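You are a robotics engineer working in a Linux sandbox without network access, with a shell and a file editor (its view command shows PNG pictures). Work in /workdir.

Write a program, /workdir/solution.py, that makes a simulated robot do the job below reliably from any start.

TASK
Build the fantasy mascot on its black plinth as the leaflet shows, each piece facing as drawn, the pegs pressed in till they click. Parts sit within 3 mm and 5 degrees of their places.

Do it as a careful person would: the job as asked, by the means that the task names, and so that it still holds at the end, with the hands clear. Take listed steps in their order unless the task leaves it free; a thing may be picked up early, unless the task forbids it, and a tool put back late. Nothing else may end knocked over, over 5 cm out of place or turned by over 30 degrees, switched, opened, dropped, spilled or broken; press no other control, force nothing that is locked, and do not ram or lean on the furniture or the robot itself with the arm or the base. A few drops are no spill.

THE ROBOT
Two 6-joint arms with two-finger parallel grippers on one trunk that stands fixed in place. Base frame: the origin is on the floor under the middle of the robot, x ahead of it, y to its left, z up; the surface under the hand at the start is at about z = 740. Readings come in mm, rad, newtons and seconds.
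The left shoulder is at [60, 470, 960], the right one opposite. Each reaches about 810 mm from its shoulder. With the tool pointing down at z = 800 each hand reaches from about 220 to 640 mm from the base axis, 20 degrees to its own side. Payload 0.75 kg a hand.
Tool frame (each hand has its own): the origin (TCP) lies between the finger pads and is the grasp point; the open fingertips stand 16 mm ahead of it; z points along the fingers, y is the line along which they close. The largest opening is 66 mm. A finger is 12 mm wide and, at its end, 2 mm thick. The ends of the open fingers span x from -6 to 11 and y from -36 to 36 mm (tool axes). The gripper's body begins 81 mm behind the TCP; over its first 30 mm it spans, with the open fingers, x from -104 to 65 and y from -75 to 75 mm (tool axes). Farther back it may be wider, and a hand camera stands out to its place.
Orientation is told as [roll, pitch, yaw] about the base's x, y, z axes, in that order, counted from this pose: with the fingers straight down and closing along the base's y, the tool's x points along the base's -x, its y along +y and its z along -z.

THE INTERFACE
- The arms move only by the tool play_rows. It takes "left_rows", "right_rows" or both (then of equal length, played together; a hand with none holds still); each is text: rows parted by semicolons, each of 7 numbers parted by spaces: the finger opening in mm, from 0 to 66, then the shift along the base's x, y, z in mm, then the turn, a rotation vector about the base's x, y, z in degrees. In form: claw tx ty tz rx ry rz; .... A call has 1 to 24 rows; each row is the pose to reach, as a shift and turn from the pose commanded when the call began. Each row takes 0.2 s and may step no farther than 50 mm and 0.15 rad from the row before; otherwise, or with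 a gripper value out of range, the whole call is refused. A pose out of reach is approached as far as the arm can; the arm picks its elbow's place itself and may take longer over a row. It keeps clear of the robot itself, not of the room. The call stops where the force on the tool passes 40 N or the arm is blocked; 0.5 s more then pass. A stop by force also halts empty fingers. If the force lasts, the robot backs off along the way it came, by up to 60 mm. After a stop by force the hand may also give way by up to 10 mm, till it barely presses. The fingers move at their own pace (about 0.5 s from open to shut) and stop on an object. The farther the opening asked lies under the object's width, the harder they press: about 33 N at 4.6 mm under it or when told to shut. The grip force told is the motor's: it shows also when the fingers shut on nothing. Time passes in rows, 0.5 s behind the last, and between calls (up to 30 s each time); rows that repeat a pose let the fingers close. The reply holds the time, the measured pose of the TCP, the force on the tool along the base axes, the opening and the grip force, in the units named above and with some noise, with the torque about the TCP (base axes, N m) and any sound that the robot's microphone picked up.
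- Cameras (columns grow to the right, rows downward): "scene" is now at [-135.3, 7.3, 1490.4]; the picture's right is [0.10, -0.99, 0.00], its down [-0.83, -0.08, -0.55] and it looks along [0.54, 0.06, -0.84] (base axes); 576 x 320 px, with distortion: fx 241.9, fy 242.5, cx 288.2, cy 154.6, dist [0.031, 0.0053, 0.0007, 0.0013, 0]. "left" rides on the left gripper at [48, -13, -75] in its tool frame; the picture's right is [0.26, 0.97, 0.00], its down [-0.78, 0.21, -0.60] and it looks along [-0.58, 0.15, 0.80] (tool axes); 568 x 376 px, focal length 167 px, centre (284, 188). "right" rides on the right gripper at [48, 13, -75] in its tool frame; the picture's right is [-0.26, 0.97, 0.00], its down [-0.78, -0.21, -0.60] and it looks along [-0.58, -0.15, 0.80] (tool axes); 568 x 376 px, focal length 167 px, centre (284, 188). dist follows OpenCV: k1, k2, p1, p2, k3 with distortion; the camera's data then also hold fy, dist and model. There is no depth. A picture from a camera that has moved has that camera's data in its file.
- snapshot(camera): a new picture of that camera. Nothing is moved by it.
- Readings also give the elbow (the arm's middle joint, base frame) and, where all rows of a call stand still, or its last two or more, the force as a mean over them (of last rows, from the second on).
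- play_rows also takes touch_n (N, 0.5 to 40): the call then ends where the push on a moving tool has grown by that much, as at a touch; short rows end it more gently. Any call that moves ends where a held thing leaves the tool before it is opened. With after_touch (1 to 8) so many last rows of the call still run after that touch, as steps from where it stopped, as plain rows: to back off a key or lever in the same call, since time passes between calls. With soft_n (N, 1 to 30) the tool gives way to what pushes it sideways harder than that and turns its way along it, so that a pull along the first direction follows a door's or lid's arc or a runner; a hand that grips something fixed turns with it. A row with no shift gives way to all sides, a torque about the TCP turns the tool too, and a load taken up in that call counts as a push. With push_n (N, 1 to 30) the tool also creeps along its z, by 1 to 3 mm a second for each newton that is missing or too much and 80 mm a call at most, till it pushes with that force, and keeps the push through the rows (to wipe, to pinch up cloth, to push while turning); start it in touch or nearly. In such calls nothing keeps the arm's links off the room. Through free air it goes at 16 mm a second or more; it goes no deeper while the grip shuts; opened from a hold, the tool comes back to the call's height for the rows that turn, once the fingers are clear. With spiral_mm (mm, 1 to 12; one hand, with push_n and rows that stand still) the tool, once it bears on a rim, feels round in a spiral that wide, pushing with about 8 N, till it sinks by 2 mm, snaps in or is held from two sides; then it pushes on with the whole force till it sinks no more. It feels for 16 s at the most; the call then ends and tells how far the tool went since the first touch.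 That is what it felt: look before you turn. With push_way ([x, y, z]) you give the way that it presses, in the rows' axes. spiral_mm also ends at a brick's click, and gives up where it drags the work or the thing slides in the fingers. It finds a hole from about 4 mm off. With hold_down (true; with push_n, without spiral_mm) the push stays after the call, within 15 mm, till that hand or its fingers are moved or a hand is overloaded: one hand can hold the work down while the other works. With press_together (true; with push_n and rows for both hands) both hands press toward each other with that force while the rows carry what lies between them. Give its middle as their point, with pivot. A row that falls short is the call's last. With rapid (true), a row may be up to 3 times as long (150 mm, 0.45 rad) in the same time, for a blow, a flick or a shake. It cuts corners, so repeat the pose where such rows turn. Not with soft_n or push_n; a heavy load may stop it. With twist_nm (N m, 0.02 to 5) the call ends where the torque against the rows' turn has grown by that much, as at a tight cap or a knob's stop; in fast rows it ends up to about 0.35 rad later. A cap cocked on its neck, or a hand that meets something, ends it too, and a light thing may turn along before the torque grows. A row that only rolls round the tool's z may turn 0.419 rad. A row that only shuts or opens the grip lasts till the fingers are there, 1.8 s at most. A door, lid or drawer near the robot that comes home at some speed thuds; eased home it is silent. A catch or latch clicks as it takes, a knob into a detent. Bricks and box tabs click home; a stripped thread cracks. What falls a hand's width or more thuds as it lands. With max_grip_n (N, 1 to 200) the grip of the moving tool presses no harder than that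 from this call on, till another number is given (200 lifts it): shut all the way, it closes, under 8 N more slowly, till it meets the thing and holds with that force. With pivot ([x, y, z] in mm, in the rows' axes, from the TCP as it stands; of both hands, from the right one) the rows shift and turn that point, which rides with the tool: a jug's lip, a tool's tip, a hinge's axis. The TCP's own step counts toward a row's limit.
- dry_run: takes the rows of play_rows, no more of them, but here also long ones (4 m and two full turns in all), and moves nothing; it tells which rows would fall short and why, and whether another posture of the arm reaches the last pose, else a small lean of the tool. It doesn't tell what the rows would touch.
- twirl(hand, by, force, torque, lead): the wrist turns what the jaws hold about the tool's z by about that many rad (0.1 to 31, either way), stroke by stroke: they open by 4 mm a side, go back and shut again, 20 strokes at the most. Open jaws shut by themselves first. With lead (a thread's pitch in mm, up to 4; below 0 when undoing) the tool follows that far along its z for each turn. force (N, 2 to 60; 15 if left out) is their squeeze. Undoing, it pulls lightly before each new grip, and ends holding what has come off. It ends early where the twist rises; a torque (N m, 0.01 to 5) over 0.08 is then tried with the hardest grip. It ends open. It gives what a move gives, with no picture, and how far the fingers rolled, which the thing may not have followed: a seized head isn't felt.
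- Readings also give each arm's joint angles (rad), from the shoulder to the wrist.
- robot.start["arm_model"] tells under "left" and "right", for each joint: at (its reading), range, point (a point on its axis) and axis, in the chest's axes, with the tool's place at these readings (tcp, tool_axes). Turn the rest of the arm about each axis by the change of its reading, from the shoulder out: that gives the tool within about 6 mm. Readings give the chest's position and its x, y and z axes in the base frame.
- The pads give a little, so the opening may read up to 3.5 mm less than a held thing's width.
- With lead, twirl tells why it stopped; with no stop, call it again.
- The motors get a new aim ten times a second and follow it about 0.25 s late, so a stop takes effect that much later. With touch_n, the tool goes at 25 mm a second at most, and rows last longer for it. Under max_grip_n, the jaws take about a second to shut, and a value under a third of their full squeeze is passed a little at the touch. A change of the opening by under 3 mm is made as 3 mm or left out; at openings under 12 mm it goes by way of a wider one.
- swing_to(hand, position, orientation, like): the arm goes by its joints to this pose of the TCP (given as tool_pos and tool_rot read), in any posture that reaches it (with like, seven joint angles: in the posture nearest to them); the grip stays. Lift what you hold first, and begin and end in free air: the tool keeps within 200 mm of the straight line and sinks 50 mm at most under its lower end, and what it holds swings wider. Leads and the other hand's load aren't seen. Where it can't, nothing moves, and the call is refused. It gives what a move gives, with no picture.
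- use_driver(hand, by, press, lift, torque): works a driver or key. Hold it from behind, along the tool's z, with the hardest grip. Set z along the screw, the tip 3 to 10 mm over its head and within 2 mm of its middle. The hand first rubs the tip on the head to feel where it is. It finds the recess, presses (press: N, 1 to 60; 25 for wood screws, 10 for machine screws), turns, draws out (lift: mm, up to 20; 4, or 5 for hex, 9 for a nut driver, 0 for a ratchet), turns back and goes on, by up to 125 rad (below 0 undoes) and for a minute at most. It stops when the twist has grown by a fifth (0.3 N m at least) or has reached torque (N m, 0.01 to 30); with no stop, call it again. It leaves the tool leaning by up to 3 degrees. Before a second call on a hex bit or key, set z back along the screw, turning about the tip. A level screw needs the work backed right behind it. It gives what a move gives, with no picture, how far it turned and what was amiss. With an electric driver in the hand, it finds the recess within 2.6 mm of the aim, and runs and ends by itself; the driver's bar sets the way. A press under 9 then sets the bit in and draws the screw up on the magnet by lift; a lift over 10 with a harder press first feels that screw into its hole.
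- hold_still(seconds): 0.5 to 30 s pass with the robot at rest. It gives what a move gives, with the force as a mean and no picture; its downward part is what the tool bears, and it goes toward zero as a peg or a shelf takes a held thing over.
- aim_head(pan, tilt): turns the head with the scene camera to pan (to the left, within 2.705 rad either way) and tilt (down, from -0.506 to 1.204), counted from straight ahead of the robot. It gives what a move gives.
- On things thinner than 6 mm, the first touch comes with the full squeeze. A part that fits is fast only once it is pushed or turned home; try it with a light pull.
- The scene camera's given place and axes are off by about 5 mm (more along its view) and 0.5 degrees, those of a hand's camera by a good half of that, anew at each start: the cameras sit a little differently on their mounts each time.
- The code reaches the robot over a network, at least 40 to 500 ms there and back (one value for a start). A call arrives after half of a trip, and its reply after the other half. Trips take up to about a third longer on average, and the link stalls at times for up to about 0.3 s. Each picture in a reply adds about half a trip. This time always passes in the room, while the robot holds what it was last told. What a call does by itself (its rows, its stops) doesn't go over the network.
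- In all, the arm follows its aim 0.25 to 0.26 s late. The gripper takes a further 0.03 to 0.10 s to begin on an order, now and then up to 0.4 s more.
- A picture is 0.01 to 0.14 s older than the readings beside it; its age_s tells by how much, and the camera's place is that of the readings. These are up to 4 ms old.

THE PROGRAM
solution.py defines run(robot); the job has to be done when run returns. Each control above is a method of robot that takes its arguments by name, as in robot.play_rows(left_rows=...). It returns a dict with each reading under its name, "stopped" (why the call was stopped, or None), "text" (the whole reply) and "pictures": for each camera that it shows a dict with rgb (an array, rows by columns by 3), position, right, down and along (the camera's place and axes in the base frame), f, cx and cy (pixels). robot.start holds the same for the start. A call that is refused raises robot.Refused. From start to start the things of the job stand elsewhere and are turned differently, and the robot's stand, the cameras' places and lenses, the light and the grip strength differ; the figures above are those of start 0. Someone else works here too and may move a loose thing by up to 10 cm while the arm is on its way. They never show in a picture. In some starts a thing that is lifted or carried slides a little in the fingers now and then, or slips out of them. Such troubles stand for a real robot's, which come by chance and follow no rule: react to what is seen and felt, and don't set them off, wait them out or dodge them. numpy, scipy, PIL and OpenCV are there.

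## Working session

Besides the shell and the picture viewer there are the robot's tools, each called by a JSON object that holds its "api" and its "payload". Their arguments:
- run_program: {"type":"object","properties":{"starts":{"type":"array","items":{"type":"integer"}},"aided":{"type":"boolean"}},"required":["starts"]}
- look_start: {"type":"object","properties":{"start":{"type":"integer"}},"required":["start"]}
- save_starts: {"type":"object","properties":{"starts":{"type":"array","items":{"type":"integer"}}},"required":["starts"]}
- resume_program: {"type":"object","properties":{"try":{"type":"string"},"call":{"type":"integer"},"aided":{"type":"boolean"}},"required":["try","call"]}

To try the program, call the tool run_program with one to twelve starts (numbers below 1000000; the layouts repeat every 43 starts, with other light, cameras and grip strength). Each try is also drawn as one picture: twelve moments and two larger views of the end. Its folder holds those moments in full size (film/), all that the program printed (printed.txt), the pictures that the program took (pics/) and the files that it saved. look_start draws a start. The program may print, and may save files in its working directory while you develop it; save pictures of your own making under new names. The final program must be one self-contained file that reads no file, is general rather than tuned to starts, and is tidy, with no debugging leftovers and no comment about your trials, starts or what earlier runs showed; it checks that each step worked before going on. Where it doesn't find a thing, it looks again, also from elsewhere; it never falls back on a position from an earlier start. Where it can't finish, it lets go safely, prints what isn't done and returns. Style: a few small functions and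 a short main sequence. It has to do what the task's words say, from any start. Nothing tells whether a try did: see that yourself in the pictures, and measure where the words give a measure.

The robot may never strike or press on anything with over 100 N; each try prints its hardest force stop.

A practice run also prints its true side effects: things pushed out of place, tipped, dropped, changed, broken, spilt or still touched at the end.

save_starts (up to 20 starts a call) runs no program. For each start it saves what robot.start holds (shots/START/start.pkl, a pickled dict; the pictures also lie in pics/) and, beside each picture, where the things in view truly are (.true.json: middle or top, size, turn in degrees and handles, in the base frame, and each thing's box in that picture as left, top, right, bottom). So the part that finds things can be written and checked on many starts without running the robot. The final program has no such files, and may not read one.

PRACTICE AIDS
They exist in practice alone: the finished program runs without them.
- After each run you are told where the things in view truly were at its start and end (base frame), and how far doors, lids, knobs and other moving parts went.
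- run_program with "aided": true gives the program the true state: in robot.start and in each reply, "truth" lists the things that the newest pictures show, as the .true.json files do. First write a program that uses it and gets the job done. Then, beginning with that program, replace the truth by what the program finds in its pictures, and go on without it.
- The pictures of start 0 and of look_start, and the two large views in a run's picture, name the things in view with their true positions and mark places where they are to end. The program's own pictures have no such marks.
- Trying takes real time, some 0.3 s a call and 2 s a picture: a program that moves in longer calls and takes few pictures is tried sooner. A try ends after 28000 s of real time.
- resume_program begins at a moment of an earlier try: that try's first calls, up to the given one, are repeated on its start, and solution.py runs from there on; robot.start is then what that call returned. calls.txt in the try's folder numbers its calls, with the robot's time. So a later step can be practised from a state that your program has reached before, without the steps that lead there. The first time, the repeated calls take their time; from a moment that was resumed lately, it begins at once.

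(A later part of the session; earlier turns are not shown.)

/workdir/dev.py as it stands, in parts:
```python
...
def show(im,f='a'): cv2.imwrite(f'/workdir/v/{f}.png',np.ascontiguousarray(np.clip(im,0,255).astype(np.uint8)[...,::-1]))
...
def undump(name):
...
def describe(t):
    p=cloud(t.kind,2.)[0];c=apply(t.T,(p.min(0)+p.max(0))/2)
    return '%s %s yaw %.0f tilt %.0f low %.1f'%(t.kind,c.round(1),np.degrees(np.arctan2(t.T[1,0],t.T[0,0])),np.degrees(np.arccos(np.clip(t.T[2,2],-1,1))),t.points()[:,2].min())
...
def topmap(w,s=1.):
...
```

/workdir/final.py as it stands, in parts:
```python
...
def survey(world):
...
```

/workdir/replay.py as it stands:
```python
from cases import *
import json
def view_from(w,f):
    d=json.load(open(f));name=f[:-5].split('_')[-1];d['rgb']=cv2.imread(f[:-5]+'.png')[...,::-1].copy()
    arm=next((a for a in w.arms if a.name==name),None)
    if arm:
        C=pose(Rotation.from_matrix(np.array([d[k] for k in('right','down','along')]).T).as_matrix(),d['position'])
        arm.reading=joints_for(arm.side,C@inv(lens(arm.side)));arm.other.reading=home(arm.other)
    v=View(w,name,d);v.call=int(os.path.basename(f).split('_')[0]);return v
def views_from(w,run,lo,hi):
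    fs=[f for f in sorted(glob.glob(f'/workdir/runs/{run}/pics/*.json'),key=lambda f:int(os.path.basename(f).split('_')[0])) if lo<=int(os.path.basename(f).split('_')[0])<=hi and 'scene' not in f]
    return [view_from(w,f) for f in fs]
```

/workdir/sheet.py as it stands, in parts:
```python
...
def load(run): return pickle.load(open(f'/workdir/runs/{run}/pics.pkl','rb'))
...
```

{"api": "run_program", "payload": {"starts": [283,271,242,245,246,248,249,250,251,252]}}

```text
start 283: the program ran to its end; ended at 1312 s after 589 calls; force stops 0; side effects: mz fore b on the floor; picture: runs/052_start283/film.png
truly, at the start (base frame, mm): mascot plinth middle [580.0, 71.0, 751.0], turned -127.0 degrees; mascot body middle [353.0, 367.0, 773.0], turned -75.0 degrees; front leg middle [489.0, 460.0, 749.0], turned -106.0 degrees; front leg middle [402.0, 91.0, 749.0], turned -66.0 degrees; big hind leg middle [522.0, 174.0, 750.0], turned -180.0 degrees; big hind leg middle [680.0, 325.0, 750.0], turned 3.0 degrees; back spine middle [440.0, -95.0, 771.0], turned -90.0 degrees; back spine middle [440.0, -137.0, 771.0], turned 90.0 degrees; back spine middle [441.0, -182.0, 771.0], turned 0.0 degrees; back spine middle [440.0, -227.0, 771.0], turned -90.0 degrees; back spine middle [440.0, -269.0, 771.0], turned 90.0 degrees; ruffed neck middle [695.0, 384.0, 757.0], turned -39.0 degrees; curved tail middle [382.0, 208.0, 748.0], turned 81.0 degrees; left wing middle [547.0, -348.0, 744.0], turned -157.0 degrees; right wing middle [677.0, -107.0, 747.0], turned -37.0 degrees; mascot head middle [472.0, 605.0, 761.0], turned -85.0 degrees
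truly, at the end (base frame, mm): mascot plinth middle [580.0, 71.0, 751.0], turned -127.0 degrees; mascot body middle [353.0, 367.0, 773.0], turned -75.0 degrees; front leg middle [358.0, -298.0, 755.0], turned -171.0 degrees; big hind leg middle [522.0, 174.0, 750.0], turned -180.0 degrees; big hind leg middle [680.0, 325.0, 750.0], turned 3.0 degrees; back spine middle [434.0, -91.0, 771.0], turned -87.0 degrees; back spine middle [437.0, -133.0, 771.0], turned 93.0 degrees; back spine middle [441.0, -178.0, 771.0], turned 4.0 degrees; back spine middle [442.0, -223.0, 771.0], turned -87.0 degrees; back spine middle [445.0, -265.0, 771.0], turned 93.0 degrees; curved tail middle [382.0, 208.0, 748.0], turned 81.0 degrees; left wing middle [468.0, -391.0, 744.0], turned -139.0 degrees; right wing middle [684.0, -200.0, 747.0], turned -71.0 degrees; mascot head middle [472.0, 605.0, 761.0], turned -85.0 degrees; tail flame middle [334.0, -145.0, 747.0], turned 87.0 degrees; left horn middle [395.0, -395.0, 744.0], turned 159.0 degrees

start 271: the program ran to its end; ended at 626 s after 296 calls; force stops 0; side effects: none; picture: runs/052_start271/film.png
truly, at the start (base frame, mm): mascot plinth middle [426.0, -21.0, 751.0], turned -90.0 degrees; mascot body middle [264.0, 81.0, 773.0], turned -85.0 degrees; front leg middle [553.0, 5.0, 749.0], turned -104.0 degrees; front leg middle [556.0, 192.0, 749.0], turned -155.0 degrees; big hind leg middle [480.0, 368.0, 750.0], turned -100.0 degrees; big hind leg middle [552.0, 85.0, 750.0], turned 115.0 degrees; back spine middle [344.0, -219.0, 771.0], turned -87.0 degrees; back spine middle [347.0, -260.0, 771.0], turned 93.0 degrees; back spine middle [350.0, -305.0, 771.0], turned 3.0 degrees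; back spine middle [352.0, -350.0, 771.0], turned -87.0 degrees; back spine middle [354.0, -392.0, 771.0], turned 93.0 degrees; ruffed neck middle [414.0, 358.0, 761.0], turned 90.0 degrees; curved tail middle [439.0, 477.0, 748.0], turned -91.0 degrees; left wing middle [567.0, -389.0, 757.0], turned 58.0 degrees; right wing middle [487.0, -439.0, 747.0], turned 66.0 degrees; mascot head middle [276.0, 252.0, 761.0], turned 10.0 degrees
truly, at the end (base frame, mm): mascot plinth middle [426.0, -21.0, 751.0], turned -90.0 degrees; mascot body middle [264.0, 81.0, 773.0], turned -85.0 degrees; front leg middle [544.0, 438.0, 749.0], turned 23.0 degrees; front leg middle [556.0, 192.0, 749.0], turned -155.0 degrees; big hind leg middle [480.0, 368.0, 750.0], turned -100.0 degrees; big hind leg middle [552.0, 85.0, 750.0], turned 115.0 degrees; back spine middle [369.0, -216.0, 771.0], turned -90.0 degrees; back spine middle [370.0, -258.0, 771.0], turned 90.0 degrees; back spine middle [371.0, -303.0, 771.0], turned 0.0 degrees; back spine middle [370.0, -348.0, 771.0], turned -90.0 degrees; back spine middle [370.0, -389.0, 771.0], turned 90.0 degrees; ruffed neck middle [339.0, 419.0, 757.0], turned 60.0 degrees; curved tail middle [439.0, 477.0, 748.0], turned -91.0 degrees; left wing middle [582.0, -394.0, 757.0], turned 63.0 degrees; mascot head middle [276.0, 252.0, 761.0], turned 10.0 degrees; tail flame middle [256.0, -379.0, 747.0], turned 88.0 degrees

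start 242: the program ran to its end; ended at 629 s after 266 calls; force stops 0; side effects: none; picture: runs/052_start242/film.png
truly, at the start (base frame, mm): mascot plinth middle [465.0, 30.0, 751.0], turned -90.0 degrees; mascot body middle [335.0, 238.0, 773.0], turned -85.0 degrees; front leg middle [565.0, 451.0, 749.0], turned 102.0 degrees; front leg middle [315.0, 393.0, 749.0], turned 27.0 degrees; big hind leg middle [637.0, 445.0, 750.0], turned 149.0 degrees; big hind leg middle [575.0, 25.0, 750.0], turned 166.0 degrees; back spine middle [390.0, -145.0, 771.0], turned -90.0 degrees; back spine middle [390.0, -187.0, 771.0], turned 90.0 degrees; back spine middle [391.0, -232.0, 771.0], turned 0.0 degrees; back spine middle [390.0, -277.0, 771.0], turned -90.0 degrees; ruffed neck middle [483.0, 452.0, 757.0], turned 142.0 degrees; curved tail middle [603.0, 144.0, 748.0], turned -29.0 degrees; left wing middle [601.0, -112.0, 744.0], turned -149.0 degrees; right wing middle [419.0, -441.0, 747.0], turned 2.0 degrees; mascot head middle [362.0, 546.0, 761.0], turned 3.0 degrees; tail flame middle [321.0, 2.0, 747.0], turned -56.0 degrees
truly, at the end (base frame, mm): mascot plinth middle [465.0, 30.0, 751.0], turned -90.0 degrees; mascot body middle [387.0, 263.0, 773.0], turned -87.0 degrees; front leg middle [565.0, 451.0, 749.0], turned 102.0 degrees; front leg middle [315.0, 393.0, 749.0], turned 27.0 degrees; big hind leg middle [637.0, 445.0, 750.0], turned 149.0 degrees; big hind leg middle [596.0, 39.0, 750.0], turned -165.0 degrees; back spine middle [390.0, -145.0, 771.0], turned -90.0 degrees; back spine middle [390.0, -277.0, 771.0], turned -90.0 degrees; ruffed neck middle [483.0, 452.0, 757.0], turned 142.0 degrees; curved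 tail middle [603.0, 144.0, 748.0], turned -29.0 degrees; left wing middle [610.0, -128.0, 744.0], turned 166.0 degrees; right wing middle [419.0, -441.0, 747.0], turned 2.0 degrees; mascot head middle [362.0, 546.0, 761.0], turned 3.0 degrees; tail flame middle [321.0, 2.0, 747.0], turned -56.0 degrees; left horn middle [567.0, -426.0, 744.0], turned 10.0 degrees; left ear middle [369.0, 77.0, 745.0], turned -74.0 degrees

start 245: the program ran to its end; ended at 871 s after 438 calls; force stops 0; side effects: none; picture: runs/052_start245/film.png
truly, at the start (base frame, mm): mascot plinth middle [384.0, 49.0, 751.0], turned -176.0 degrees; mascot body middle [310.0, 303.0, 773.0], turned 102.0 degrees; front leg middle [602.0, 185.0, 749.0], turned -154.0 degrees; front leg middle [328.0, 452.0, 749.0], turned 160.0 degrees; big hind leg middle [575.0, 406.0, 750.0], turned 5.0 degrees; big hind leg middle [572.0, -67.0, 750.0], turned -35.0 degrees; back spine middle [390.0, -145.0, 771.0], turned -90.0 degrees; back spine middle [390.0, -187.0, 771.0], turned 90.0 degrees; back spine middle [391.0, -232.0, 771.0], turned 0.0 degrees; back spine middle [390.0, -277.0, 771.0], turned -90.0 degrees; ruffed neck middle [574.0, 467.0, 757.0], turned 3.0 degrees; curved tail middle [606.0, 257.0, 748.0], turned 15.0 degrees; left wing middle [319.0, -196.0, 755.0], turned -120.0 degrees; right wing middle [717.0, -213.0, 747.0], turned 176.0 degrees; mascot head middle [442.0, 499.0, 761.0], turned -106.0 degrees; tail flame middle [315.0, 162.0, 747.0], turned 164.0 degrees
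truly, at the end (base frame, mm): mascot plinth middle [384.0, 49.0, 751.0], turned -176.0 degrees; mascot body middle [310.0, 303.0, 773.0], turned 102.0 degrees; front leg middle [602.0, 185.0, 749.0], turned -154.0 degrees; front leg middle [547.0, -401.0, 781.0], turned 54.0 degrees; big hind leg middle [585.0, 363.0, 750.0], turned 9.0 degrees; big hind leg middle [572.0, -67.0, 750.0], turned -35.0 degrees; back spine middle [390.0, -145.0, 771.0], turned -90.0 degrees; back spine middle [390.0, -187.0, 771.0], turned 90.0 degrees; back spine middle [391.0, -232.0, 771.0], turned 0.0 degrees; back spine middle [390.0, -277.0, 771.0], turned -90.0 degrees; back spine middle [390.0, -319.0, 771.0], turned 90.0 degrees; ruffed neck middle [573.0, 469.0, 757.0], turned 13.0 degrees; curved tail middle [606.0, 257.0, 748.0], turned 15.0 degrees; left wing middle [268.0, -230.0, 744.0], turned 161.0 degrees; right wing middle [688.0, -287.0, 747.0], turned 125.0 degrees; mascot head middle [442.0, 499.0, 761.0], turned -106.0 degrees

start 246: the program ran to its end; ended at 550 s after 231 calls; force stops 0; side effects: none; picture: runs/052_start246/film.png
truly, at the start (base frame, mm): mascot plinth middle [425.0, 12.0, 751.0], turned -88.0 degrees; mascot body middle [275.0, 187.0, 773.0], turned -75.0 degrees; front leg middle [362.0, 376.0, 749.0], turned -6.0 degrees; front leg middle [550.0, 189.0, 749.0], turned 163.0 degrees; big hind leg middle [456.0, 435.0, 750.0], turned 13.0 degrees; big hind leg middle [546.0, -11.0, 750.0], turned -105.0 degrees; back spine middle [340.0, -145.0, 771.0], turned -90.0 degrees; back spine middle [340.0, -187.0, 771.0], turned 90.0 degrees; back spine middle [341.0, -232.0, 771.0], turned 0.0 degrees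; back spine middle [340.0, -277.0, 771.0], turned -90.0 degrees; back spine middle [340.0, -319.0, 771.0], turned 90.0 degrees; ruffed neck middle [647.0, 301.0, 757.0], turned 32.0 degrees; curved tail middle [373.0, 438.0, 748.0], turned -69.0 degrees; left wing middle [359.0, -418.0, 744.0], turned -132.0 degrees; right wing middle [561.0, -304.0, 747.0], turned 133.0 degrees; mascot head middle [284.0, 423.0, 761.0], turned 92.0 degrees
truly, at the end (base frame, mm): mascot plinth middle [425.0, 12.0, 751.0], turned -88.0 degrees; mascot body middle [275.0, 187.0, 773.0], turned -75.0 degrees; front leg middle [362.0, 376.0, 749.0], turned -6.0 degrees; front leg middle [550.0, 189.0, 749.0], turned 163.0 degrees; big hind leg middle [456.0, 435.0, 750.0], turned 13.0 degrees; big hind leg middle [549.0, 30.0, 750.0], turned -115.0 degrees; back spine middle [340.0, -145.0, 771.0], turned -90.0 degrees; back spine middle [340.0, -187.0, 771.0], turned 90.0 degrees; back spine middle [341.0, -232.0, 771.0], turned 0.0 degrees; back spine middle [340.0, -277.0, 771.0], turned -90.0 degrees; back spine middle [340.0, -319.0, 771.0], turned 90.0 degrees; ruffed neck middle [647.0, 301.0, 757.0], turned 32.0 degrees; curved tail middle [373.0, 438.0, 748.0], turned -69.0 degrees; left wing middle [359.0, -418.0, 744.0], turned -132.0 degrees; right wing middle [579.0, -327.0, 747.0], turned 139.0 degrees; mascot head middle [284.0, 423.0, 761.0], turned 92.0 degrees

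start 248: the program ran to its end; ended at 496 s after 251 calls; force stops 0; side effects: none; picture: runs/052_start248/film.png
truly, at the start (base frame, mm): mascot plinth middle [407.0, -139.0, 751.0], turned -91.0 degrees; mascot body middle [280.0, 151.0, 773.0], turned 107.0 degrees; front leg middle [560.0, -81.0, 749.0], turned -174.0 degrees; front leg middle [469.0, 283.0, 749.0], turned 36.0 degrees; big hind leg middle [567.0, 86.0, 750.0], turned -167.0 degrees; big hind leg middle [285.0, -38.0, 750.0], turned -53.0 degrees; back spine middle [327.0, -343.0, 771.0], turned -79.0 degrees; back spine middle [335.0, -384.0, 771.0], turned 101.0 degrees; back spine middle [345.0, -428.0, 771.0], turned 11.0 degrees; back spine middle [352.0, -473.0, 771.0], turned -79.0 degrees; back spine middle [360.0, -514.0, 771.0], turned 101.0 degrees; ruffed neck middle [548.0, 186.0, 757.0], turned 77.0 degrees; curved tail middle [660.0, 211.0, 748.0], turned 114.0 degrees; left wing middle [532.0, -157.0, 744.0], turned 46.0 degrees; right wing middle [577.0, -510.0, 760.0], turned -123.0 degrees; mascot head middle [275.0, 289.0, 761.0], turned -11.0 degrees
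truly, at the end (base frame, mm): mascot plinth middle [407.0, -139.0, 751.0], turned -91.0 degrees; mascot body middle [280.0, 151.0, 773.0], turned 107.0 degrees; front leg middle [560.0, -81.0, 749.0], turned -174.0 degrees; front leg middle [469.0, 283.0, 749.0], turned 36.0 degrees; big hind leg middle [567.0, 86.0, 750.0], turned -167.0 degrees; big hind leg middle [285.0, -38.0, 750.0], turned -53.0 degrees; back spine middle [327.0, -343.0, 771.0], turned -79.0 degrees; back spine middle [345.0, -428.0, 771.0], turned 11.0 degrees; back spine middle [352.0, -473.0, 771.0], turned -79.0 degrees; ruffed neck middle [598.0, 285.0, 757.0], turned 90.0 degrees; curved tail middle [660.0, 211.0, 748.0], turned 114.0 degrees; left wing middle [240.0, -230.0, 744.0], turned -106.0 degrees; right wing middle [645.0, -533.0, 747.0], turned -66.0 degrees; mascot head middle [275.0, 289.0, 761.0], turned -11.0 degrees; tail flame middle [230.0, -473.0, 747.0], turned 165.0 degrees; left horn middle [227.0, -366.0, 744.0], turned -86.0 degrees

start 249: the program did not end by itself; ended at 268 s after 188 calls; force stops 0; side effects: none; picture: runs/052_start249/film.png
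truly, at the start (base frame, mm): mascot plinth middle [511.0, -71.0, 751.0], turned 3.0 degrees; mascot body middle [330.0, 158.0, 773.0], turned -99.0 degrees; front leg middle [295.0, -1.0, 749.0], turned 145.0 degrees; front leg middle [273.0, 223.0, 749.0], turned -68.0 degrees; big hind leg middle [662.0, 230.0, 750.0], turned -51.0 degrees; big hind leg middle [587.0, 312.0, 750.0], turned -79.0 degrees; back spine middle [367.0, -277.0, 771.0], turned -96.0 degrees; back spine middle [362.0, -318.0, 771.0], turned 84.0 degrees; back spine middle [359.0, -363.0, 771.0], turned -6.0 degrees; back spine middle [352.0, -408.0, 771.0], turned -96.0 degrees; back spine middle [348.0, -449.0, 771.0], turned 84.0 degrees; ruffed neck middle [677.0, 295.0, 757.0], turned 10.0 degrees; curved tail middle [524.0, 390.0, 748.0], turned -45.0 degrees; left wing middle [357.0, -525.0, 744.0], turned -164.0 degrees; right wing middle [614.0, -368.0, 747.0], turned 177.0 degrees; mascot head middle [360.0, 340.0, 761.0], turned -165.0 degrees
truly, at the end (base frame, mm): mascot plinth middle [511.0, -71.0, 751.0], turned 3.0 degrees; mascot body middle [368.0, 143.0, 773.0], turned -100.0 degrees; front leg middle [295.0, -1.0, 749.0], turned 145.0 degrees; front leg middle [273.0, 223.0, 749.0], turned -68.0 degrees; big hind leg middle [662.0, 230.0, 750.0], turned -51.0 degrees; big hind leg middle [587.0, 312.0, 750.0], turned -79.0 degrees; back spine middle [367.0, -277.0, 771.0], turned -96.0 degrees; back spine middle [362.0, -318.0, 771.0], turned 84.0 degrees; back spine middle [359.0, -363.0, 771.0], turned -6.0 degrees; back spine middle [352.0, -408.0, 771.0], turned -96.0 degrees; back spine middle [348.0, -449.0, 771.0], turned 84.0 degrees; ruffed neck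 middle [677.0, 295.0, 757.0], turned 10.0 degrees; curved tail middle [524.0, 390.0, 748.0], turned -45.0 degrees; left wing middle [357.0, -525.0, 744.0], turned -164.0 degrees; right wing middle [614.0, -368.0, 747.0], turned 177.0 degrees; mascot head middle [360.0, 340.0, 761.0], turned -165.0 degrees

start 250: the program ran to its end; ended at 535 s after 274 calls; force stops 0; side effects: none; picture: runs/052_start250/film.png
truly, at the start (base frame, mm): mascot plinth middle [415.0, -70.0, 751.0], turned -90.0 degrees; mascot body middle [292.0, 156.0, 773.0], turned -56.0 degrees; front leg middle [565.0, 152.0, 749.0], turned -139.0 degrees; front leg middle [431.0, 385.0, 749.0], turned -96.0 degrees; big hind leg middle [590.0, 255.0, 750.0], turned 5.0 degrees; big hind leg middle [508.0, 54.0, 750.0], turned -108.0 degrees; back spine middle [340.0, -245.0, 771.0], turned -90.0 degrees; back spine middle [340.0, -287.0, 771.0], turned 90.0 degrees; back spine middle [341.0, -332.0, 771.0], turned 0.0 degrees; back spine middle [340.0, -377.0, 771.0], turned -90.0 degrees; back spine middle [340.0, -419.0, 771.0], turned 90.0 degrees; ruffed neck middle [295.0, -145.0, 757.0], turned 133.0 degrees; curved tail middle [366.0, 411.0, 748.0], turned 74.0 degrees; left wing middle [483.0, -458.0, 754.0], turned 48.0 degrees; right wing middle [267.0, -284.0, 747.0], turned 116.0 degrees; mascot head middle [260.0, 349.0, 761.0], turned 91.0 degrees
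truly, at the end (base frame, mm): mascot plinth middle [415.0, -70.0, 751.0], turned -90.0 degrees; mascot body middle [292.0, 156.0, 773.0], turned -56.0 degrees; front leg middle [565.0, 152.0, 749.0], turned -139.0 degrees; front leg middle [431.0, 385.0, 749.0], turned -96.0 degrees; big hind leg middle [590.0, 255.0, 750.0], turned 5.0 degrees; big hind leg middle [508.0, 55.0, 750.0], turned -105.0 degrees; back spine middle [340.0, -245.0, 771.0], turned -90.0 degrees; back spine middle [340.0, -377.0, 771.0], turned -90.0 degrees; ruffed neck middle [295.0, -145.0, 757.0], turned 133.0 degrees; curved tail middle [366.0, 411.0, 748.0], turned 74.0 degrees; left wing middle [580.0, -502.0, 744.0], turned 126.0 degrees; right wing middle [253.0, -326.0, 747.0], turned 116.0 degrees; mascot head middle [260.0, 349.0, 761.0], turned 91.0 degrees; tail flame middle [586.0, -226.0, 747.0], turned 160.0 degrees; left horn middle [271.0, -519.0, 744.0], turned 61.0 degrees; left ear middle [577.0, -342.0, 745.0], turned 60.0 degrees

start 251: the program ran to its end; ended at 362 s after 191 calls; force stops 0; side effects: none; picture: runs/052_start251/film.png
truly, at the start (base frame, mm): mascot plinth middle [415.0, -20.0, 751.0], turned -90.0 degrees; mascot body middle [257.0, 174.0, 773.0], turned -89.0 degrees; front leg middle [444.0, 420.0, 749.0], turned -173.0 degrees; front leg middle [529.0, 117.0, 749.0], turned -81.0 degrees; big hind leg middle [355.0, 249.0, 750.0], turned 0.0 degrees; big hind leg middle [524.0, -42.0, 750.0], turned -12.0 degrees; back spine middle [340.0, -195.0, 771.0], turned -90.0 degrees; back spine middle [340.0, -237.0, 771.0], turned 90.0 degrees; back spine middle [341.0, -282.0, 771.0], turned 0.0 degrees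; back spine middle [340.0, -327.0, 771.0], turned -90.0 degrees; back spine middle [340.0, -369.0, 771.0], turned 90.0 degrees; ruffed neck middle [620.0, 309.0, 757.0], turned -1.0 degrees; curved tail middle [553.0, 56.0, 748.0], turned -174.0 degrees; left wing middle [575.0, -184.0, 744.0], turned -37.0 degrees; right wing middle [581.0, -364.0, 747.0], turned 162.0 degrees; mascot head middle [279.0, 399.0, 761.0], turned -101.0 degrees
truly, at the end (base frame, mm): mascot plinth middle [415.0, -20.0, 751.0], turned -90.0 degrees; mascot body middle [257.0, 174.0, 773.0], turned -89.0 degrees; front leg middle [444.0, 420.0, 749.0], turned -173.0 degrees; front leg middle [529.0, 117.0, 749.0], turned -81.0 degrees; big hind leg middle [355.0, 249.0, 750.0], turned 0.0 degrees; big hind leg middle [524.0, -42.0, 750.0], turned -12.0 degrees; back spine middle [340.0, -195.0, 771.0], turned -90.0 degrees; back spine middle [340.0, -237.0, 771.0], turned 90.0 degrees; back spine middle [341.0, -282.0, 771.0], turned 0.0 degrees; back spine middle [340.0, -327.0, 771.0], turned -90.0 degrees; back spine middle [340.0, -369.0, 771.0], turned 90.0 degrees; ruffed neck middle [620.0, 309.0, 757.0], turned -1.0 degrees; curved tail middle [553.0, 56.0, 748.0], turned -174.0 degrees; left wing middle [575.0, -184.0, 744.0], turned -37.0 degrees; right wing middle [581.0, -364.0, 747.0], turned 162.0 degrees; mascot head middle [279.0, 399.0, 761.0], turned -101.0 degrees

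start 252: the program ran to its end; ended at 306 s after 199 calls; force stops 0; side effects: none; picture: runs/052_start252/film.png
truly, at the start (base frame, mm): mascot plinth middle [355.0, 79.0, 751.0], turned -22.0 degrees; mascot body middle [325.0, 280.0, 773.0], turned -84.0 degrees; front leg middle [496.0, 117.0, 749.0], turned 15.0 degrees; front leg middle [538.0, 484.0, 749.0], turned 138.0 degrees; big hind leg middle [496.0, 485.0, 750.0], turned 150.0 degrees; big hind leg middle [406.0, 482.0, 750.0], turned 102.0 degrees; back spine middle [340.0, -95.0, 771.0], turned -90.0 degrees; back spine middle [340.0, -137.0, 771.0], turned 90.0 degrees; back spine middle [341.0, -182.0, 771.0], turned 0.0 degrees; back spine middle [340.0, -227.0, 771.0], turned -90.0 degrees; back spine middle [340.0, -269.0, 771.0], turned 90.0 degrees; ruffed neck middle [616.0, 375.0, 757.0], turned 29.0 degrees; curved tail middle [567.0, 430.0, 748.0], turned 5.0 degrees; left wing middle [524.0, -349.0, 744.0], turned 13.0 degrees; right wing middle [297.0, -357.0, 747.0], turned -140.0 degrees; mascot head middle [283.0, 451.0, 761.0], turned -130.0 degrees
truly, at the end (base frame, mm): mascot plinth middle [355.0, 79.0, 751.0], turned -22.0 degrees; mascot body middle [325.0, 280.0, 773.0], turned -84.0 degrees; front leg middle [496.0, 117.0, 749.0], turned 15.0 degrees; front leg middle [608.0, 468.0, 749.0], turned -137.0 degrees; big hind leg middle [496.0, 485.0, 750.0], turned 150.0 degrees; big hind leg middle [406.0, 482.0, 750.0], turned 102.0 degrees; back spine middle [340.0, -227.0, 771.0], turned -90.0 degrees; ruffed neck middle [616.0, 375.0, 757.0], turned 29.0 degrees; curved tail middle [567.0, 430.0, 748.0], turned 5.0 degrees;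 left wing middle [524.0, -349.0, 744.0], turned 13.0 degrees; right wing middle [357.0, -374.0, 747.0], turned -140.0 degrees; mascot head middle [283.0, 451.0, 761.0], turned -130.0 degrees; tail flame middle [249.0, -223.0, 747.0], turned -106.0 degrees; left horn middle [542.0, -13.0, 744.0], turned -132.0 degrees; left ear middle [282.0, -107.0, 745.0], turned -142.0 degrees; right horn middle [285.0, -227.0, 744.0], turned 28.0 degrees
```

```bash
cd /workdir; tail -12 runs/052_start249/printed.txt | cut -c1-200; cat > lgs <<'E'
#!/bin/bash
# compact site log
for r in "$@"; do echo == $r; ./lg $r 0 99999 "SITE|PUSHED|TROUBLE|FOUND|ODD|RACK|BURDEN|GAVE" 60 260 | sed -E "s/([0-9])\.[0-9]+/\1/g; s/ yaw [-0-9]* tilt [0-9]* low [0-9.]*//g; s/expected [a-z ]*//; s/['(),]//g; s/ cost .*//; s/^\[([0-9]+) [0-9]+\]/\1/" | cut -c1-130; done
E
chmod +x lgs; ./lgs 052_start283 052_start271 052_start242 052_start245
```

```text
== 052_start283
389 FOUND 20 [336 -397 696 604]
389 SITE right horn [624 -292 744] 30 10 nudge right right horn
442 RACK [10 1 0. ] mm [0. 0. 3] deg 3 5
453 SITE right ear [690 -256 744] 7 8 set_aside right right ear
453 SITE right wing [679 -107 745] 30 14 rake left front leg
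584 RACK [1. -1. 0.] mm [0. 0. -0.] deg 3 5
595 PUSHED [6. -65. 0.] [6] [671 -160 745] got right wing [672 -153 745]
658 RACK [1. 1. 0.] mm [0. 0. 0] deg 3 5
677 PUSHED [-0. -36. 0.] [6] [672 -153 745] got right wing [678 -160 745]
867 SITE right wing [678 -160 745] 30 14 rake left front leg
987 RACK [-0. 0. 0.] mm [0. 0. 0.] deg 3 5
1006 PUSHED [22. -30. 0.] [6] [680. -173 745] got right wing [677 -171 745]
1062 RACK [-1. 0. 0.] mm [0. 0. -0] deg 3 5
1078 PUSHED [3. -35. 0.] [6] [684 -186 745] got right wing [682 -176 745]
1134 RACK [1. -1. 0.] mm [0. 0. 0] deg 3 5
1142 PUSHED [27. -36. 0.] [6] [692 -200 745] got right wing [687 -199 745]
1193 RACK [1. 0. 0.] mm [0. 0. 0.] deg 3 5
1203 PUSHED [-12. 22. 0.] [6] [684 -193 745] got right wing [686 -196 745]
1249 RACK [-2. 0. 0.] mm [0. 0. -0] deg 3 5
1259 PUSHED [13. -30. 0.] [6] [687 -202 745] got right wing [685 -200 745]
1312 SITE right wing [685 -200 745] 13 14 rake right front leg
== 052_start271
240 FOUND 20 [256 -450 572 476]
240 SITE front leg [555 3 748] 10 6 set_aside left front leg
290 SITE hind leg [481 367 749] 8 10 push left hind leg
290 SITE left horn [312 -247 746] 30 12 nudge right left horn
344 RACK [20 -1 0. ] mm [0. 0. -2] deg 3 5
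354 SITE left ear [525 -51 744] 30 8 push right left ear
412 PUSHED [41. -86. 0.] [-0.] [557 -120 744] got left ear [550 -114 744]
412 SITE left ear [550 -114 744] 30 7 push right left ear
470 RACK [-1. -1. 0.] mm [0. 0. -0] deg 3 5
479 PUSHED [-24. -60. 0.] [44] [528 -162 744] got left ear [529 -152. 743]
479 SITE right ear [519 -92 744] 30 7 set_aside right right ear
485 TROUBLE 240 the right ear is not where it was [clear_site set_aside pick come_to_loose]
510 SITE right ear [508 -112 744] 8 7 push right right ear
561 PUSHED [30. 79. 0.] [0.] [521 -108 744] got right ear [526 -86 745]
561 SITE right ear [526 -86 745] 12 9 set_aside right right ear
597 ODD neck [415 357 760] False left 1
== 052_start242
317 FOUND 20 [319 -445 643 542]
317 SITE hind leg [577. 18 748] 23 12 push right hind leg
382 PUSHED [29. 32. 0.] [17] [580 45 748] got hind leg [582 42 749]
382 SITE hind leg [582 42 749] 15 11 push left hind leg
440 PUSHED [19. 22. 0.] [0.] [585. 53 749] got hind leg [598 52 746]
440 SITE hind leg [598 52 746] 30 13 push left hind leg
498 PUSHED [-51. -18. 0.] [-0.] [587 40 746] got hind leg [599 31 746]
498 SITE hind leg [599 31 746] 8 11 set_aside left hind leg
498 SITE left wing [600 -117 744] 30 14 push right left wing
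556 RACK [-1. 0. 0.] mm [0. 0. 0.] deg 3 5
565 PUSHED [56. 21. 0.] [0.] [619 -118. 744] got left wing [623 -105 744]
565 SITE left wing [623 -105 744] 30 12 push right left wing
619 RACK [2. -0. 0.] mm [0. 0. -0] deg 3 5
629 PUSHED [25. -69. 0.] [0.] [605 -129 744] got left wing [610 -133 744]
== 052_start245
454 FOUND 19 [275 -402 720 500]
454 SITE hind leg [574 408 751] 17 9 push left hind leg
507 RACK [-1. -1. 0.] mm [0. 0. -1.] deg 3 0
517 PUSHED [14. -45. 0.] [34] [596 370 751] got hind leg [584 365 750]
517 SITE right wing [719 -208 749] 30 14 rake left front leg
643 RACK [0. 3. 0.] mm [0. 0. 0.] deg 3 5
696 PUSHED [-84. -39. 0.] [6] [622 -230 749] got right wing [710 -240 749]
750 PUSHED [12. -81. 0.] [6] [710 -240 749] got right wing [688 -298. 748]
821 PUSHED [-55. 13. 0.] [6] [664 -281 748] got right wing [691 -282 750]
842 ODD left wing [321 -194 754] False right 0
```

```bash
cd /workdir && ./lgs 052_start246 052_start248 052_start249 052_start250 052_start251 052_start252
```

```text
== 052_start246
347 FOUND 20 [242 -415 647 437]
347 SITE hind leg [545 -15 747] 16 10 push right hind leg
414 PUSHED [-18. 53. 0.] [34] [535 27 747] got hind leg [549 25 748]
414 SITE hind leg [549 25 748] 9 9 set_aside left hind leg
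414 SITE right ear [542 -65 747] 30 7 set_aside right right ear
480 SITE right wing [556. -308 747] 8 6 push right right wing
539 RACK [0. 0. 0.] mm [0. 0. -0] deg 3 5
549 PUSHED [3. -69. 0.] [-0.] [573. -318 747] got right wing [573 -332. 747. ]
== 052_start248
264 FOUND 20 [224 -541 654 300. ]
264 SITE hind leg [563 87. 745] 7 10 push left hind leg
264 SITE neck [542 187 753] 14 7 set_aside left neck
293 SITE left ear [306 -158 747] 13 6 set_aside right left ear
354 SITE left wing [528 -157. 743] 30 7 push right left wing
414 PUSHED [24. 20. 0.] [0.] [546 -150. 743] got left wing [542 -149 742]
414 SITE left wing [542 -149 742] 30 6 set_aside right left wing
454 ODD right wing [573 -509 759] False right 1
== 052_start249
== 052_start250
421 FOUND 20 [255 -525 591 413]
421 SITE hind leg [513 57 749] 9 10 push left hind leg
421 SITE flame [540 9. 745] 15 8 set_aside right flame
486 ODD right wing [487 -460 753] False right 1
== 052_start251
308 FOUND 20 [249 -441 615 426]
308 SITE right ear [328 -42 745] 11 5 set_aside right right ear
362 SITE left wing [578. -178 743] 10 11 push right left wing
== 052_start252
269 FOUND 20 [236 -351 612 491]
269 SITE hind leg [492 490 748] 9 6 set_aside left front leg
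306 SITE left horn [541 -9 745] 7 9 set_aside left left horn
306 SITE left wing [525 -344. 744] 7 7 push right left wing
```

```bash
cd /workdir && ls -la --time-style=full-iso runs/052_start249 | cut -c24-; tail -5 runs/052_start249/say.txt | cut -c1-200; tail -3 runs/052_start249/calls.txt; dmesg 2>/dev/null | tail -3; cat /sys/fs/cgroup/memory.events /sys/fs/cgroup/memory.peak 2>/dev/null; for r in runs/052_*; do echo $r $(stat -c %y $r/solution.py | cut -c12-19) $(stat -c %y $r/say.txt | cut -c12-19); done; ./lg 052_start283 677 870 . 30 170 | grep -v -E "weigh|at grasp"
```

```text
ent    4096 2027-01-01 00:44:45.800089003 +0000 .
ent    4096 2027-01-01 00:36:23.864067832 +0000 ..
ent    3845 1970-01-01 00:00:00.000000000 +0000 calls.txt
ent    4096 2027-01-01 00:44:44.576088951 +0000 film
ent 1333020 1970-01-01 00:00:00.000000000 +0000 film.png
ent   12288 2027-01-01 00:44:25.448088145 +0000 pics
ent       0 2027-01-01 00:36:00.470481985 +0000 printed.txt
ent    5175 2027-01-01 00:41:09.230425317 +0000 say.txt
ent  160016 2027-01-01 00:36:00.182810810 +0000 solution.py
[252 45]     [332. 143. 813.] []
[252 45]     [332. 143. 813.] []
[259 46] yellow 16.9 [274. 356. 487. 508.]
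[259 46]     [341. 134. 830.] []
[259 46]     [341. 134. 830.] []
186 265.1 s snapshot
187 267.9 s play_rows
188 268.0 s snapshot
runs/052_start242 00:36:00 00:57:22
runs/052_start245 00:36:23 01:00:56
runs/052_start246 00:36:12 00:54:24
runs/052_start248 00:36:11 00:53:39
runs/052_start249 00:36:00 00:41:09
runs/052_start250 00:36:00 00:53:03
runs/052_start251 00:36:11 00:50:20
runs/052_start252 00:36:00 00:50:48
runs/052_start271 00:36:12 00:57:56
runs/052_start283 00:36:23 01:10:29
[677 188] match right wing [0.865] [11167.] [3.7 -2.7 0.5] mm [3.6 7.6 17.9] deg
[677 191] wide match [0.134] [10642. 10642.] [0.9 0.7 1.8] mm [-0.3 10.5 -4.9] deg
[677 191] PUSHED [-0. -36. 0.] [6.8] expected right wing [672.5 -153.5 745.7] yaw -65 tilt 112 low 738.4 got right wing [678.3 -160.8 745.5] yaw -53 tilt 112 low 738.2
[677 218] LAY [10.117] front leg [357.2 -227.7 781. ] yaw 60 tilt 0 low 740.0
[715 218] TEXT 319 play_rows ['heard: thud']
[724 219] match front leg [1.249] [3156.] [2.7 -2.8 -3.1] mm [0.2 -2.3 0.5] deg
[724 220] wide match [1.224] [2875. 2997.] [6.2 -5.2 -7.2] mm [-9.3 -9.3 -4.5] deg
[859 227] purple 2.8 [192. 207. 249. 336.]
[859 227] [443. -182. 772.] []
[859 227] [443. -182. 772.] []
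[867 227] purple 2.1 [265. 597. 709. 939.]
[867 228] [624. 90. 770.] []
[867 228] [624. 90. 770.] []
[867 252] SITE right wing [678.3 -160.8 745.5] yaw -53 tilt 112 low 738.2 30.0 14.703306934784298 ('rake', 'left', 'front leg')
```

```bash
cd /workdir && cat src/m_search.py | sed -n 1,255p
```

```text
# ---------------------------------------------------------------- finding the pieces

PAINTS = ('purple', 'pink', 'yellow', 'orange', 'teal', 'green', 'red', 'blue')
STOCK = {'front leg': 2, 'hind leg': 2, 'spine': 5}
# Ground colour, size of its patch and kinds, in the order of the search.
SORTS = (('teal', 30, ['body']), ('green', 18, ['head']), ('pink', 18, ['left wing', 'right wing']),
         ('yellow', 14, ['neck']), ('orange', 14, ['hind leg']), ('pink', 14, ['tail']), ('purple', 14, ['front leg']),
         ('orange', 10, ['flame']), ('yellow', 8, ['spine']), ('blue', 10, ['left ear', 'right ear']),
         ('red', 10, ['left horn', 'right horn']))


def lacking(world, kind):
    return STOCK.get(kind, 1) - sum(thing.kind == kind for thing in world.things)


def tint(colours):
    """Colours without their brightness."""
    colours = np.asarray(colours, np.float32)
    return colours / (colours.sum(-1, keepdims=True) + 20)


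class Mask:
    """What a view shows of coloured things that are not yet accounted for."""

    def __init__(self, view):
        world = view.world
        self.view, self.front = view, view.front(world.things)
        self.open = self.front.copy()
        for thing in world.things[1:]:
            self.account_for(thing)
        painted = [box((-98, -70), (-17, 17), [0]), box((-70, -27), (-32, 32), [0]), box((16, 59), (-32, 32), [0])]
        eye = apply(inv(world.plinth.T), view.C[:3, 3])
        painted += [box([np.sign(eye[0]) * 105], (-57, 57), (2, -24))] * int(abs(eye[0]) > 105)
        painted += [box((-107, 107), [np.sign(eye[1]) * 55], (2, -24))] * int(abs(eye[1]) > 55)
        face = apply(world.leaflet, leaflet_face())
        for corners in [apply(world.plinth.T, area) for area in painted] + [face[view.project(face)[1] > 10]]:
            view.fill(self.open, corners, 0)
        mask, self.paint = view.paint()
        self.paint[mask > 0] = norm(tint(view.level(1)[mask > 0])[:, None] - tint([COLOUR[p] for p in PAINTS])).argmin(1) + 2

    def account_for(self, thing):
        depth = np.full_like(self.front, 1e4)
        self.view.cover(depth, thing)
        self.open[depth < 1e4] = 0
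        np.minimum(self.front, depth, out=self.front)

    def shows(self, points):
        """Which points lie in the open, and the paint that shows there: 0 for none, 1 for a dull one."""
        uv, depth = self.view.project(points)
        h, w = self.open.shape
        u, v = np.moveaxis(np.clip(uv.round(), 0, [w - 1, h - 1]).astype(int), -1, 0)
        return (depth > 30) & (u % (w - 1) > 0) & (v % (h - 1) > 0) & (self.open[v, u] > depth - 3), self.paint[v, u]

    def maps(self):
        """The distance from the patches with its slope, and their tints."""
        patches, mask = np.minimum(self.paint, 1), (self.paint > 1).astype(np.float32)
        outside, inside = (cv2.distanceTransform(m, cv2.DIST_L2, 3) for m in (1 - patches, patches))
        gap = blur(outside - inside + patches - .5, .8)
        tints = tint(blur(self.view.level(1) * mask[..., None], 2) / (blur(mask, 2)[..., None] + .01))
        return np.dstack([gap, *np.gradient(gap)[::-1]]).astype(np.float32), tints


def paint_shares(masks, points):
    """For points in the room, how well the views agree that they are coloured, and on which paint."""
    hits = np.zeros((len(points), len(PAINTS) + 2), np.float32)
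    for mask in masks:
        rays = mask.view.C[:3, 3] - points
        i = np.flatnonzero(norm(rays) < np.minimum(420, 2 * rays[:, 2]))
        seen, paint = mask.shows(points[i])
        hits[i[seen], paint[seen]] += 1
    looks = hits.sum(1) + .3
    return (looks > 2) * (1 - (hits[:, 0] + .3) / looks), hits[:, 2:] / looks[:, None]


def find_clutter(world, masks):
    """Points that are coloured in nearly all views and that have support."""
    points, grid = [], table_grid(3., TABLE)
    heights = np.min([beyond(planes, grid) for planes in world.blocks()], 0)
    support, decks = heights > 5, heights < 5
    for z in range(745, 860, 7):
        grid[..., 2] = z
        tested = support | decks if DECK < z < DECK + 15 else support & (~decks | (z > DECK))
        solid = np.zeros(grid.shape[:2], np.uint8)
        solid[tested] = paint_shares(masks, grid[tested])[0] > .6
        points.append(grid[solid > 0])
        support = support if z < 750 else grow(solid, 7) > 0
    return np.vstack(points)


def densest(points, shares, size):
    """The middle of the strongest patch of about a size among weighted points, and its strength."""
    if not shares.any():
        return None, 0
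    picks = points[RANDOM.choice(len(points), 150, p=shares / shares.sum())]
    for _ in range(3):
        pull = np.exp(-cdist(picks, points[shares > 0], 'sqeuclidean') / (2 * size ** 2)) * shares[shares > 0]
        picks = pull @ points[shares > 0] / (pull.sum(1, keepdims=True) + 1e-9)
    return picks[pull.sum(1).argmax()], pull.sum(1).max()


@lru_cache
def sketch(kind):
    """A few rings of points round a piece's middle, their normals and their mean tints."""
    part = part_of(kind)
    grid = skin(part, np.linspace(0, 1, 28)[:, None], np.linspace(0, part['repeats'], 25)[None] - part['repeats'] / 48)
    points, normals = (a.reshape(27, 24, 3)[[0, 3, 6, 9, 13, 17, 20, 23, 26], ::2].reshape(-1, 3) for a in facets(grid))
    fine, _, colours = cloud(kind, 1.5)
    near = cKDTree(fine).query(points, 40)[1]
    coloured = vivid(colours[None])[0][near][..., None]
    tints = tint((colours[near] * coloured).sum(1) / (coloured.sum(1) + .01))
    return (points - middle_of(kind)).astype(np.float32), unit(normals).astype(np.float32), tints


@lru_cache
def hull_of(kind):
    points = cloud(kind, 4.)[0] - middle_of(kind)
    return points[ConvexHull(points).vertices]


@lru_cache
def rest_attitudes(kind):
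    """Orientations in which a piece can lie or stand."""
    faces = ConvexHull(hull_of(kind)).equations
    ups = [UP]
    for down in faces[np.argsort(-faces[:, 3]), :3]:
        if len(ups) < 6 and max(np.array(ups) @ -down) < .8:
            ups.append(-down)
    lying = [Rotation.align_vectors([UP], [up])[0].as_matrix() for up in ups]
    return (spin(2, np.arange(16) * np.pi / 8)[:, None] @ np.array(lying)).reshape(-1, 3, 3)


def trace(kind, masks, maps, R, p, level):
    """How badly poses of a piece's middle match the coloured patches, and steps toward a better match."""
    points, normals, tints = sketch(kind)
    arms, normals = (a @ np.swapaxes(R, 1, 2).astype(np.float32) for a in (points, normals))
    costs, rows = 0, []
    for mask, (gaps, colours) in zip(masks, maps):
        C = mask.view.C.astype(np.float32)
        rays = arms + (p - C[:3, 3])[:, None].astype(np.float32)
        X = rays @ C[:3, :3]
        facing = ((rays * normals).sum(2) < 0).reshape(-1, 9, 12)
        rim = (facing & ~(np.roll(facing, 1, 2) & np.roll(facing, -1, 2))).reshape(X.shape[:2])
        depth = np.maximum(X[..., 2:], 5)
        uv = (X[..., :2] / depth * mask.view.f + mask.view.centre - .5).astype(np.float32)
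        gap, front, colour = (cv2.remap(a, uv, None, cv2.INTER_LINEAR) for a in (gaps, mask.open, colours))
        seen, slope, gap = front > X[..., 2] - 3, gap[..., 1:], gap[..., 0] * depth[..., 0] / mask.view.f
        gap = np.where(gap > 0, gap, np.minimum(gap + .7, 0) * rim)
        off = np.minimum(((colour - tints) ** 2).sum(2) * 120, 6) * facing.reshape(gap.shape)
        costs += np.where(seen, np.clip(gap, -4, 7) ** 2 + off, 6).mean(1) / len(masks)
        slope = np.dstack([slope, -(slope * X[..., :2] / depth).sum(2)]) @ C[:3, :3].T
        trust = seen * (rim | (gap > 0)) / np.sqrt(1 + (gap / np.where(gap > 0, 6, 3)) ** 2)
        rows.append(np.dstack([slope, np.cross(arms, slope), gap]) * trust[..., None])
    rows = np.concatenate(rows, 1).astype(np.float32)
    H = np.swapaxes(rows, 1, 2) @ rows
    damping = weight(.5, 1 / length_of(kind)) + np.diag([0, 0, 0, 1e9, 1e9, 0]) * level
    return costs, -np.linalg.solve(H[:, :6, :6] + damping, H[:, :6, 6:])[..., 0]


def guesses(kind, masks, maps, place, level):
    """Poses of a piece near a place that match the patches; with level, only poses of rest."""
    R = rest_attitudes(kind) if level else np.r_[rest_attitudes(kind), Rotation.random(70, RANDOM).as_matrix()]
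    p = place + RANDOM.normal(size=(len(R), 3)) * length_of(kind) * .04
    for breadth in (100, 100, 50, 30, 20, 12, 4) if level else (170, 170, 100, 70, 50, 40, 30, 25, 20, 8):
        lowest = p[:, 2] + (R[:, 2] @ hull_of(kind).T).min(1)
        p[:, 2] += np.clip(lowest, TABLE - 2, DECK + 2) - lowest
        costs, steps = trace(kind, masks, maps, R, p, level)
        order, best = np.argsort(costs), []
        while len(order) and len(best) < breadth:
            best.append(order[0])
            order = order[(R[order] * R[order[0]]).sum((1, 2)) < 1 + 2 * np.cos(.35)]
        R, p = turn(1.3 * steps[best, 3:]) @ R[best], p[best] + 1.3 * steps[best, :3]
    return pose(R, p - R @ middle_of(kind))[costs[best] < min(1.5 * costs.min() + 1.5, 8)]


def best_views(masks, place, count):
    """The masks that show a place best: unhidden, near and from different sides; and how near each one is worth."""
    around = place + box((-20, 0, 20), (-20, 0, 20), (4, 14))
    rays = place - np.array([mask.view.C[:3, 3] for mask in masks])
    worth = np.array([mask.shows(around)[0].mean() ** 2 for mask in masks]) / norm(rays)
    chosen = {}
    while len(chosen) < count and worth.max() > 4e-4:
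        chosen[masks[worth.argmax()]] = 1 / worth.max()
        worth = worth * np.minimum(norm(unit(rays) - unit(rays[worth.argmax()])) * 2.5, 1)
    return chosen


def stands_out(thing, masks):
    """Whether a piece rests on something and covers patches that nothing else accounts for."""
    points = apply(thing.T, sketch(thing.kind)[0] * .85 + middle_of(thing.kind))
    shares = [np.mean(np.logical_and(*mask.shows(points))) for mask in masks]
    thing.shares = np.round(shares, 2)  # DEV
    return TABLE - 6 < thing.points(4.)[:, 2].min() < DECK + 5 and max(shares) > .6


def twin(thing):
    """The mirrored kind of piece, lying as nearly as it can like this one."""
    side, name = thing.kind.split()
    flat = np.linalg.svd(sketch(thing.kind)[0], full_matrices=False)[2][2]
    mirror = pose(np.eye(3) - 2 * np.outer(flat, flat), 2 * flat * (flat @ middle_of(thing.kind)))
    return Thing(('left ' if side == 'right' else 'right ') + name, thing.T @ mirror @ np.diag([1, -1, 1, 1]))


def identify(kinds, masks, place):
    """The piece of one of these kinds that best explains the patch at a place; None if none does."""
    views, fronts, maps = zip(*[(mask.view, mask.front, mask.maps()) for mask in masks])
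    things = [Thing(kind, T) for kind in kinds for level in (True, False)
              for T in guesses(kind, masks, maps, place, level)]
    grain = 1 + length_of(kinds[0]) / 80
    for grains, kept in (([1.2] * 3, 3), ([1.2, 1, .8], 1), ([1.2, 1.2, 1, 1, .8, .8], 1)):
        misfits = np.array([fit([[thing]], views, [(10, .3)], grain * np.array(grains), (1.8, .006), fronts).misfit[0]
                            + (not stands_out(thing, masks)) for thing in things])
        say('   ', place.round(), [(things[i].kind, round(float(misfits[i]), 2)) for i in np.argsort(misfits)[:3]]) if kept == 1 else 0  # DEV
        things = [things[i] for i in np.argsort(misfits)[:kept] if misfits[i] < min(.85, misfits.min() + .25)]
        if len(things) == 1 and len(kinds) == 2 and len(grains) == 3:
            things.append(twin(things[0]))
    return things[0] if things and misfits.min() < .4 else None


def look_closely(world, masks, place, size, count=3):
    """Takes pictures of a place till there are enough near ones, and returns the best masks of it."""
    near = 125 + 2.5 * size
    for _ in range(count):
        good = [mask for mask, worth in best_views(masks, place, count).items() if worth < 1.25 * near]
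        if len(good) < count and world.robot:
            sights = [unit(place - mask.view.C[:3, 3]) for mask in good]
            view = look_at(world, world.arms, place, (near - 25, near), sights)
            masks += [Mask(view)] if view else []
    return list(best_views(masks, place, 4))


def take_stock(world, views):
    """Finds the pieces that the world lacks, the large ones first; in a second round also among patches of other colours."""
    masks = [Mask(view) for view in views]
    world.clutter = find_clutter(world, masks)
    for leniency, (paint, size, kinds) in product((0, .3), SORTS):
        tried = [np.zeros(3)]
        while any(lacking(world, kind) for kind in kinds) and len(tried) < 4 + STOCK.get(kinds[0], len(kinds)):
            solid, shares = paint_shares(masks, world.clutter)
            shares = shares[:, PAINTS.index(paint)] + leniency * shares.sum(1)
            world.clutter, shares = world.clutter[solid > .5], shares[solid > .5]
            place, strength = densest(world.clutter, shares * (cdist(world.clutter, tried).min(1) > 1.5 * size), size)
            if strength < 2:
                break
            tried.append(place)
            chosen = look_closely(world, masks, place, size)
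            say(paint, round(strength, 1), np.round(list(best_views(masks, place, 4).values())))  # DEV
            thing = chosen and identify([kind for kind in kinds if lacking(world, kind)], chosen, place)
            if thing:
                world.things.append(thing)
                world.widen(thing.middle[None])
                world.clutter = world.clutter[cKDTree(thing.points()).query(world.clutter)[0] > 6]
                for mask in masks:
                    mask.account_for(thing)
    if len(world.things) > len(SEATS):
        world.clutter = world.clutter[:0]
```

```bash
cd /workdir && cat > t10.py <<'E'
from replay import *
run='052_start245';w=undump(f'runs/{run}/site.pkl')[0];print([describe(t) for t in w.things if 'horn' in t.kind],len(w.clutter))
w=undump(f'runs/{run}/survey.pkl')[0]
show(topmap(w,1.2))
E
python3 t10.py; grep -E "\] red" -A2 runs/052_start245/say.txt | tail -12 | cut -c1-140; python3 - <<'E'
import json,glob
for f in glob.glob('/workdir/shots/*/pics/*.true.json')+glob.glob('/workdir/shots/*/*.true.json'):
    if int(f.split('shots/')[1].split('/')[0])%43==30:
        d=json.load(open(f));d=d if isinstance(d,list) else d.get('things',d)
        print(f,[(t.get('name'),t.get('middle')) for t in d if 'horn' in str(t.get('name'))])
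E
```

```text
['left horn [ 310.8 -328.7  746.5] yaw -31 tilt 100 low 742.1'] 2
[279 62]     [555. -89. 769.] []
[279 62]     [555. -89. 769.] []
--
[681 166] red 15.3 [187. 188. 466. 534.]
[681 166]     [ 591. -180.  753.] [('right horn', 0.52), ('right horn', 0.54), ('right horn', 0.59)]
[681 166]     [ 591. -180.  753.] [('right horn', 0.58)]
[688 167] red 2.7 [224. 372. 428. 772.]
[688 167]     [ 591. -165.  746.] [('right horn', 0.73), ('right horn', 0.73), ('right horn', 0.88)]
[688 167]     [ 591. -165.  746.] [('right horn', 0.8)]
[696 168] red 17.6 [199. 284. 292. 523.]
[696 169]     [ 591. -178.  749.] []
[696 169]     [ 591. -178.  749.] []
/workdir/shots/30/pics/000_scene.true.json []
/workdir/shots/30/pics/000_right.true.json []
/workdir/shots/30/pics/000_left.true.json []
```

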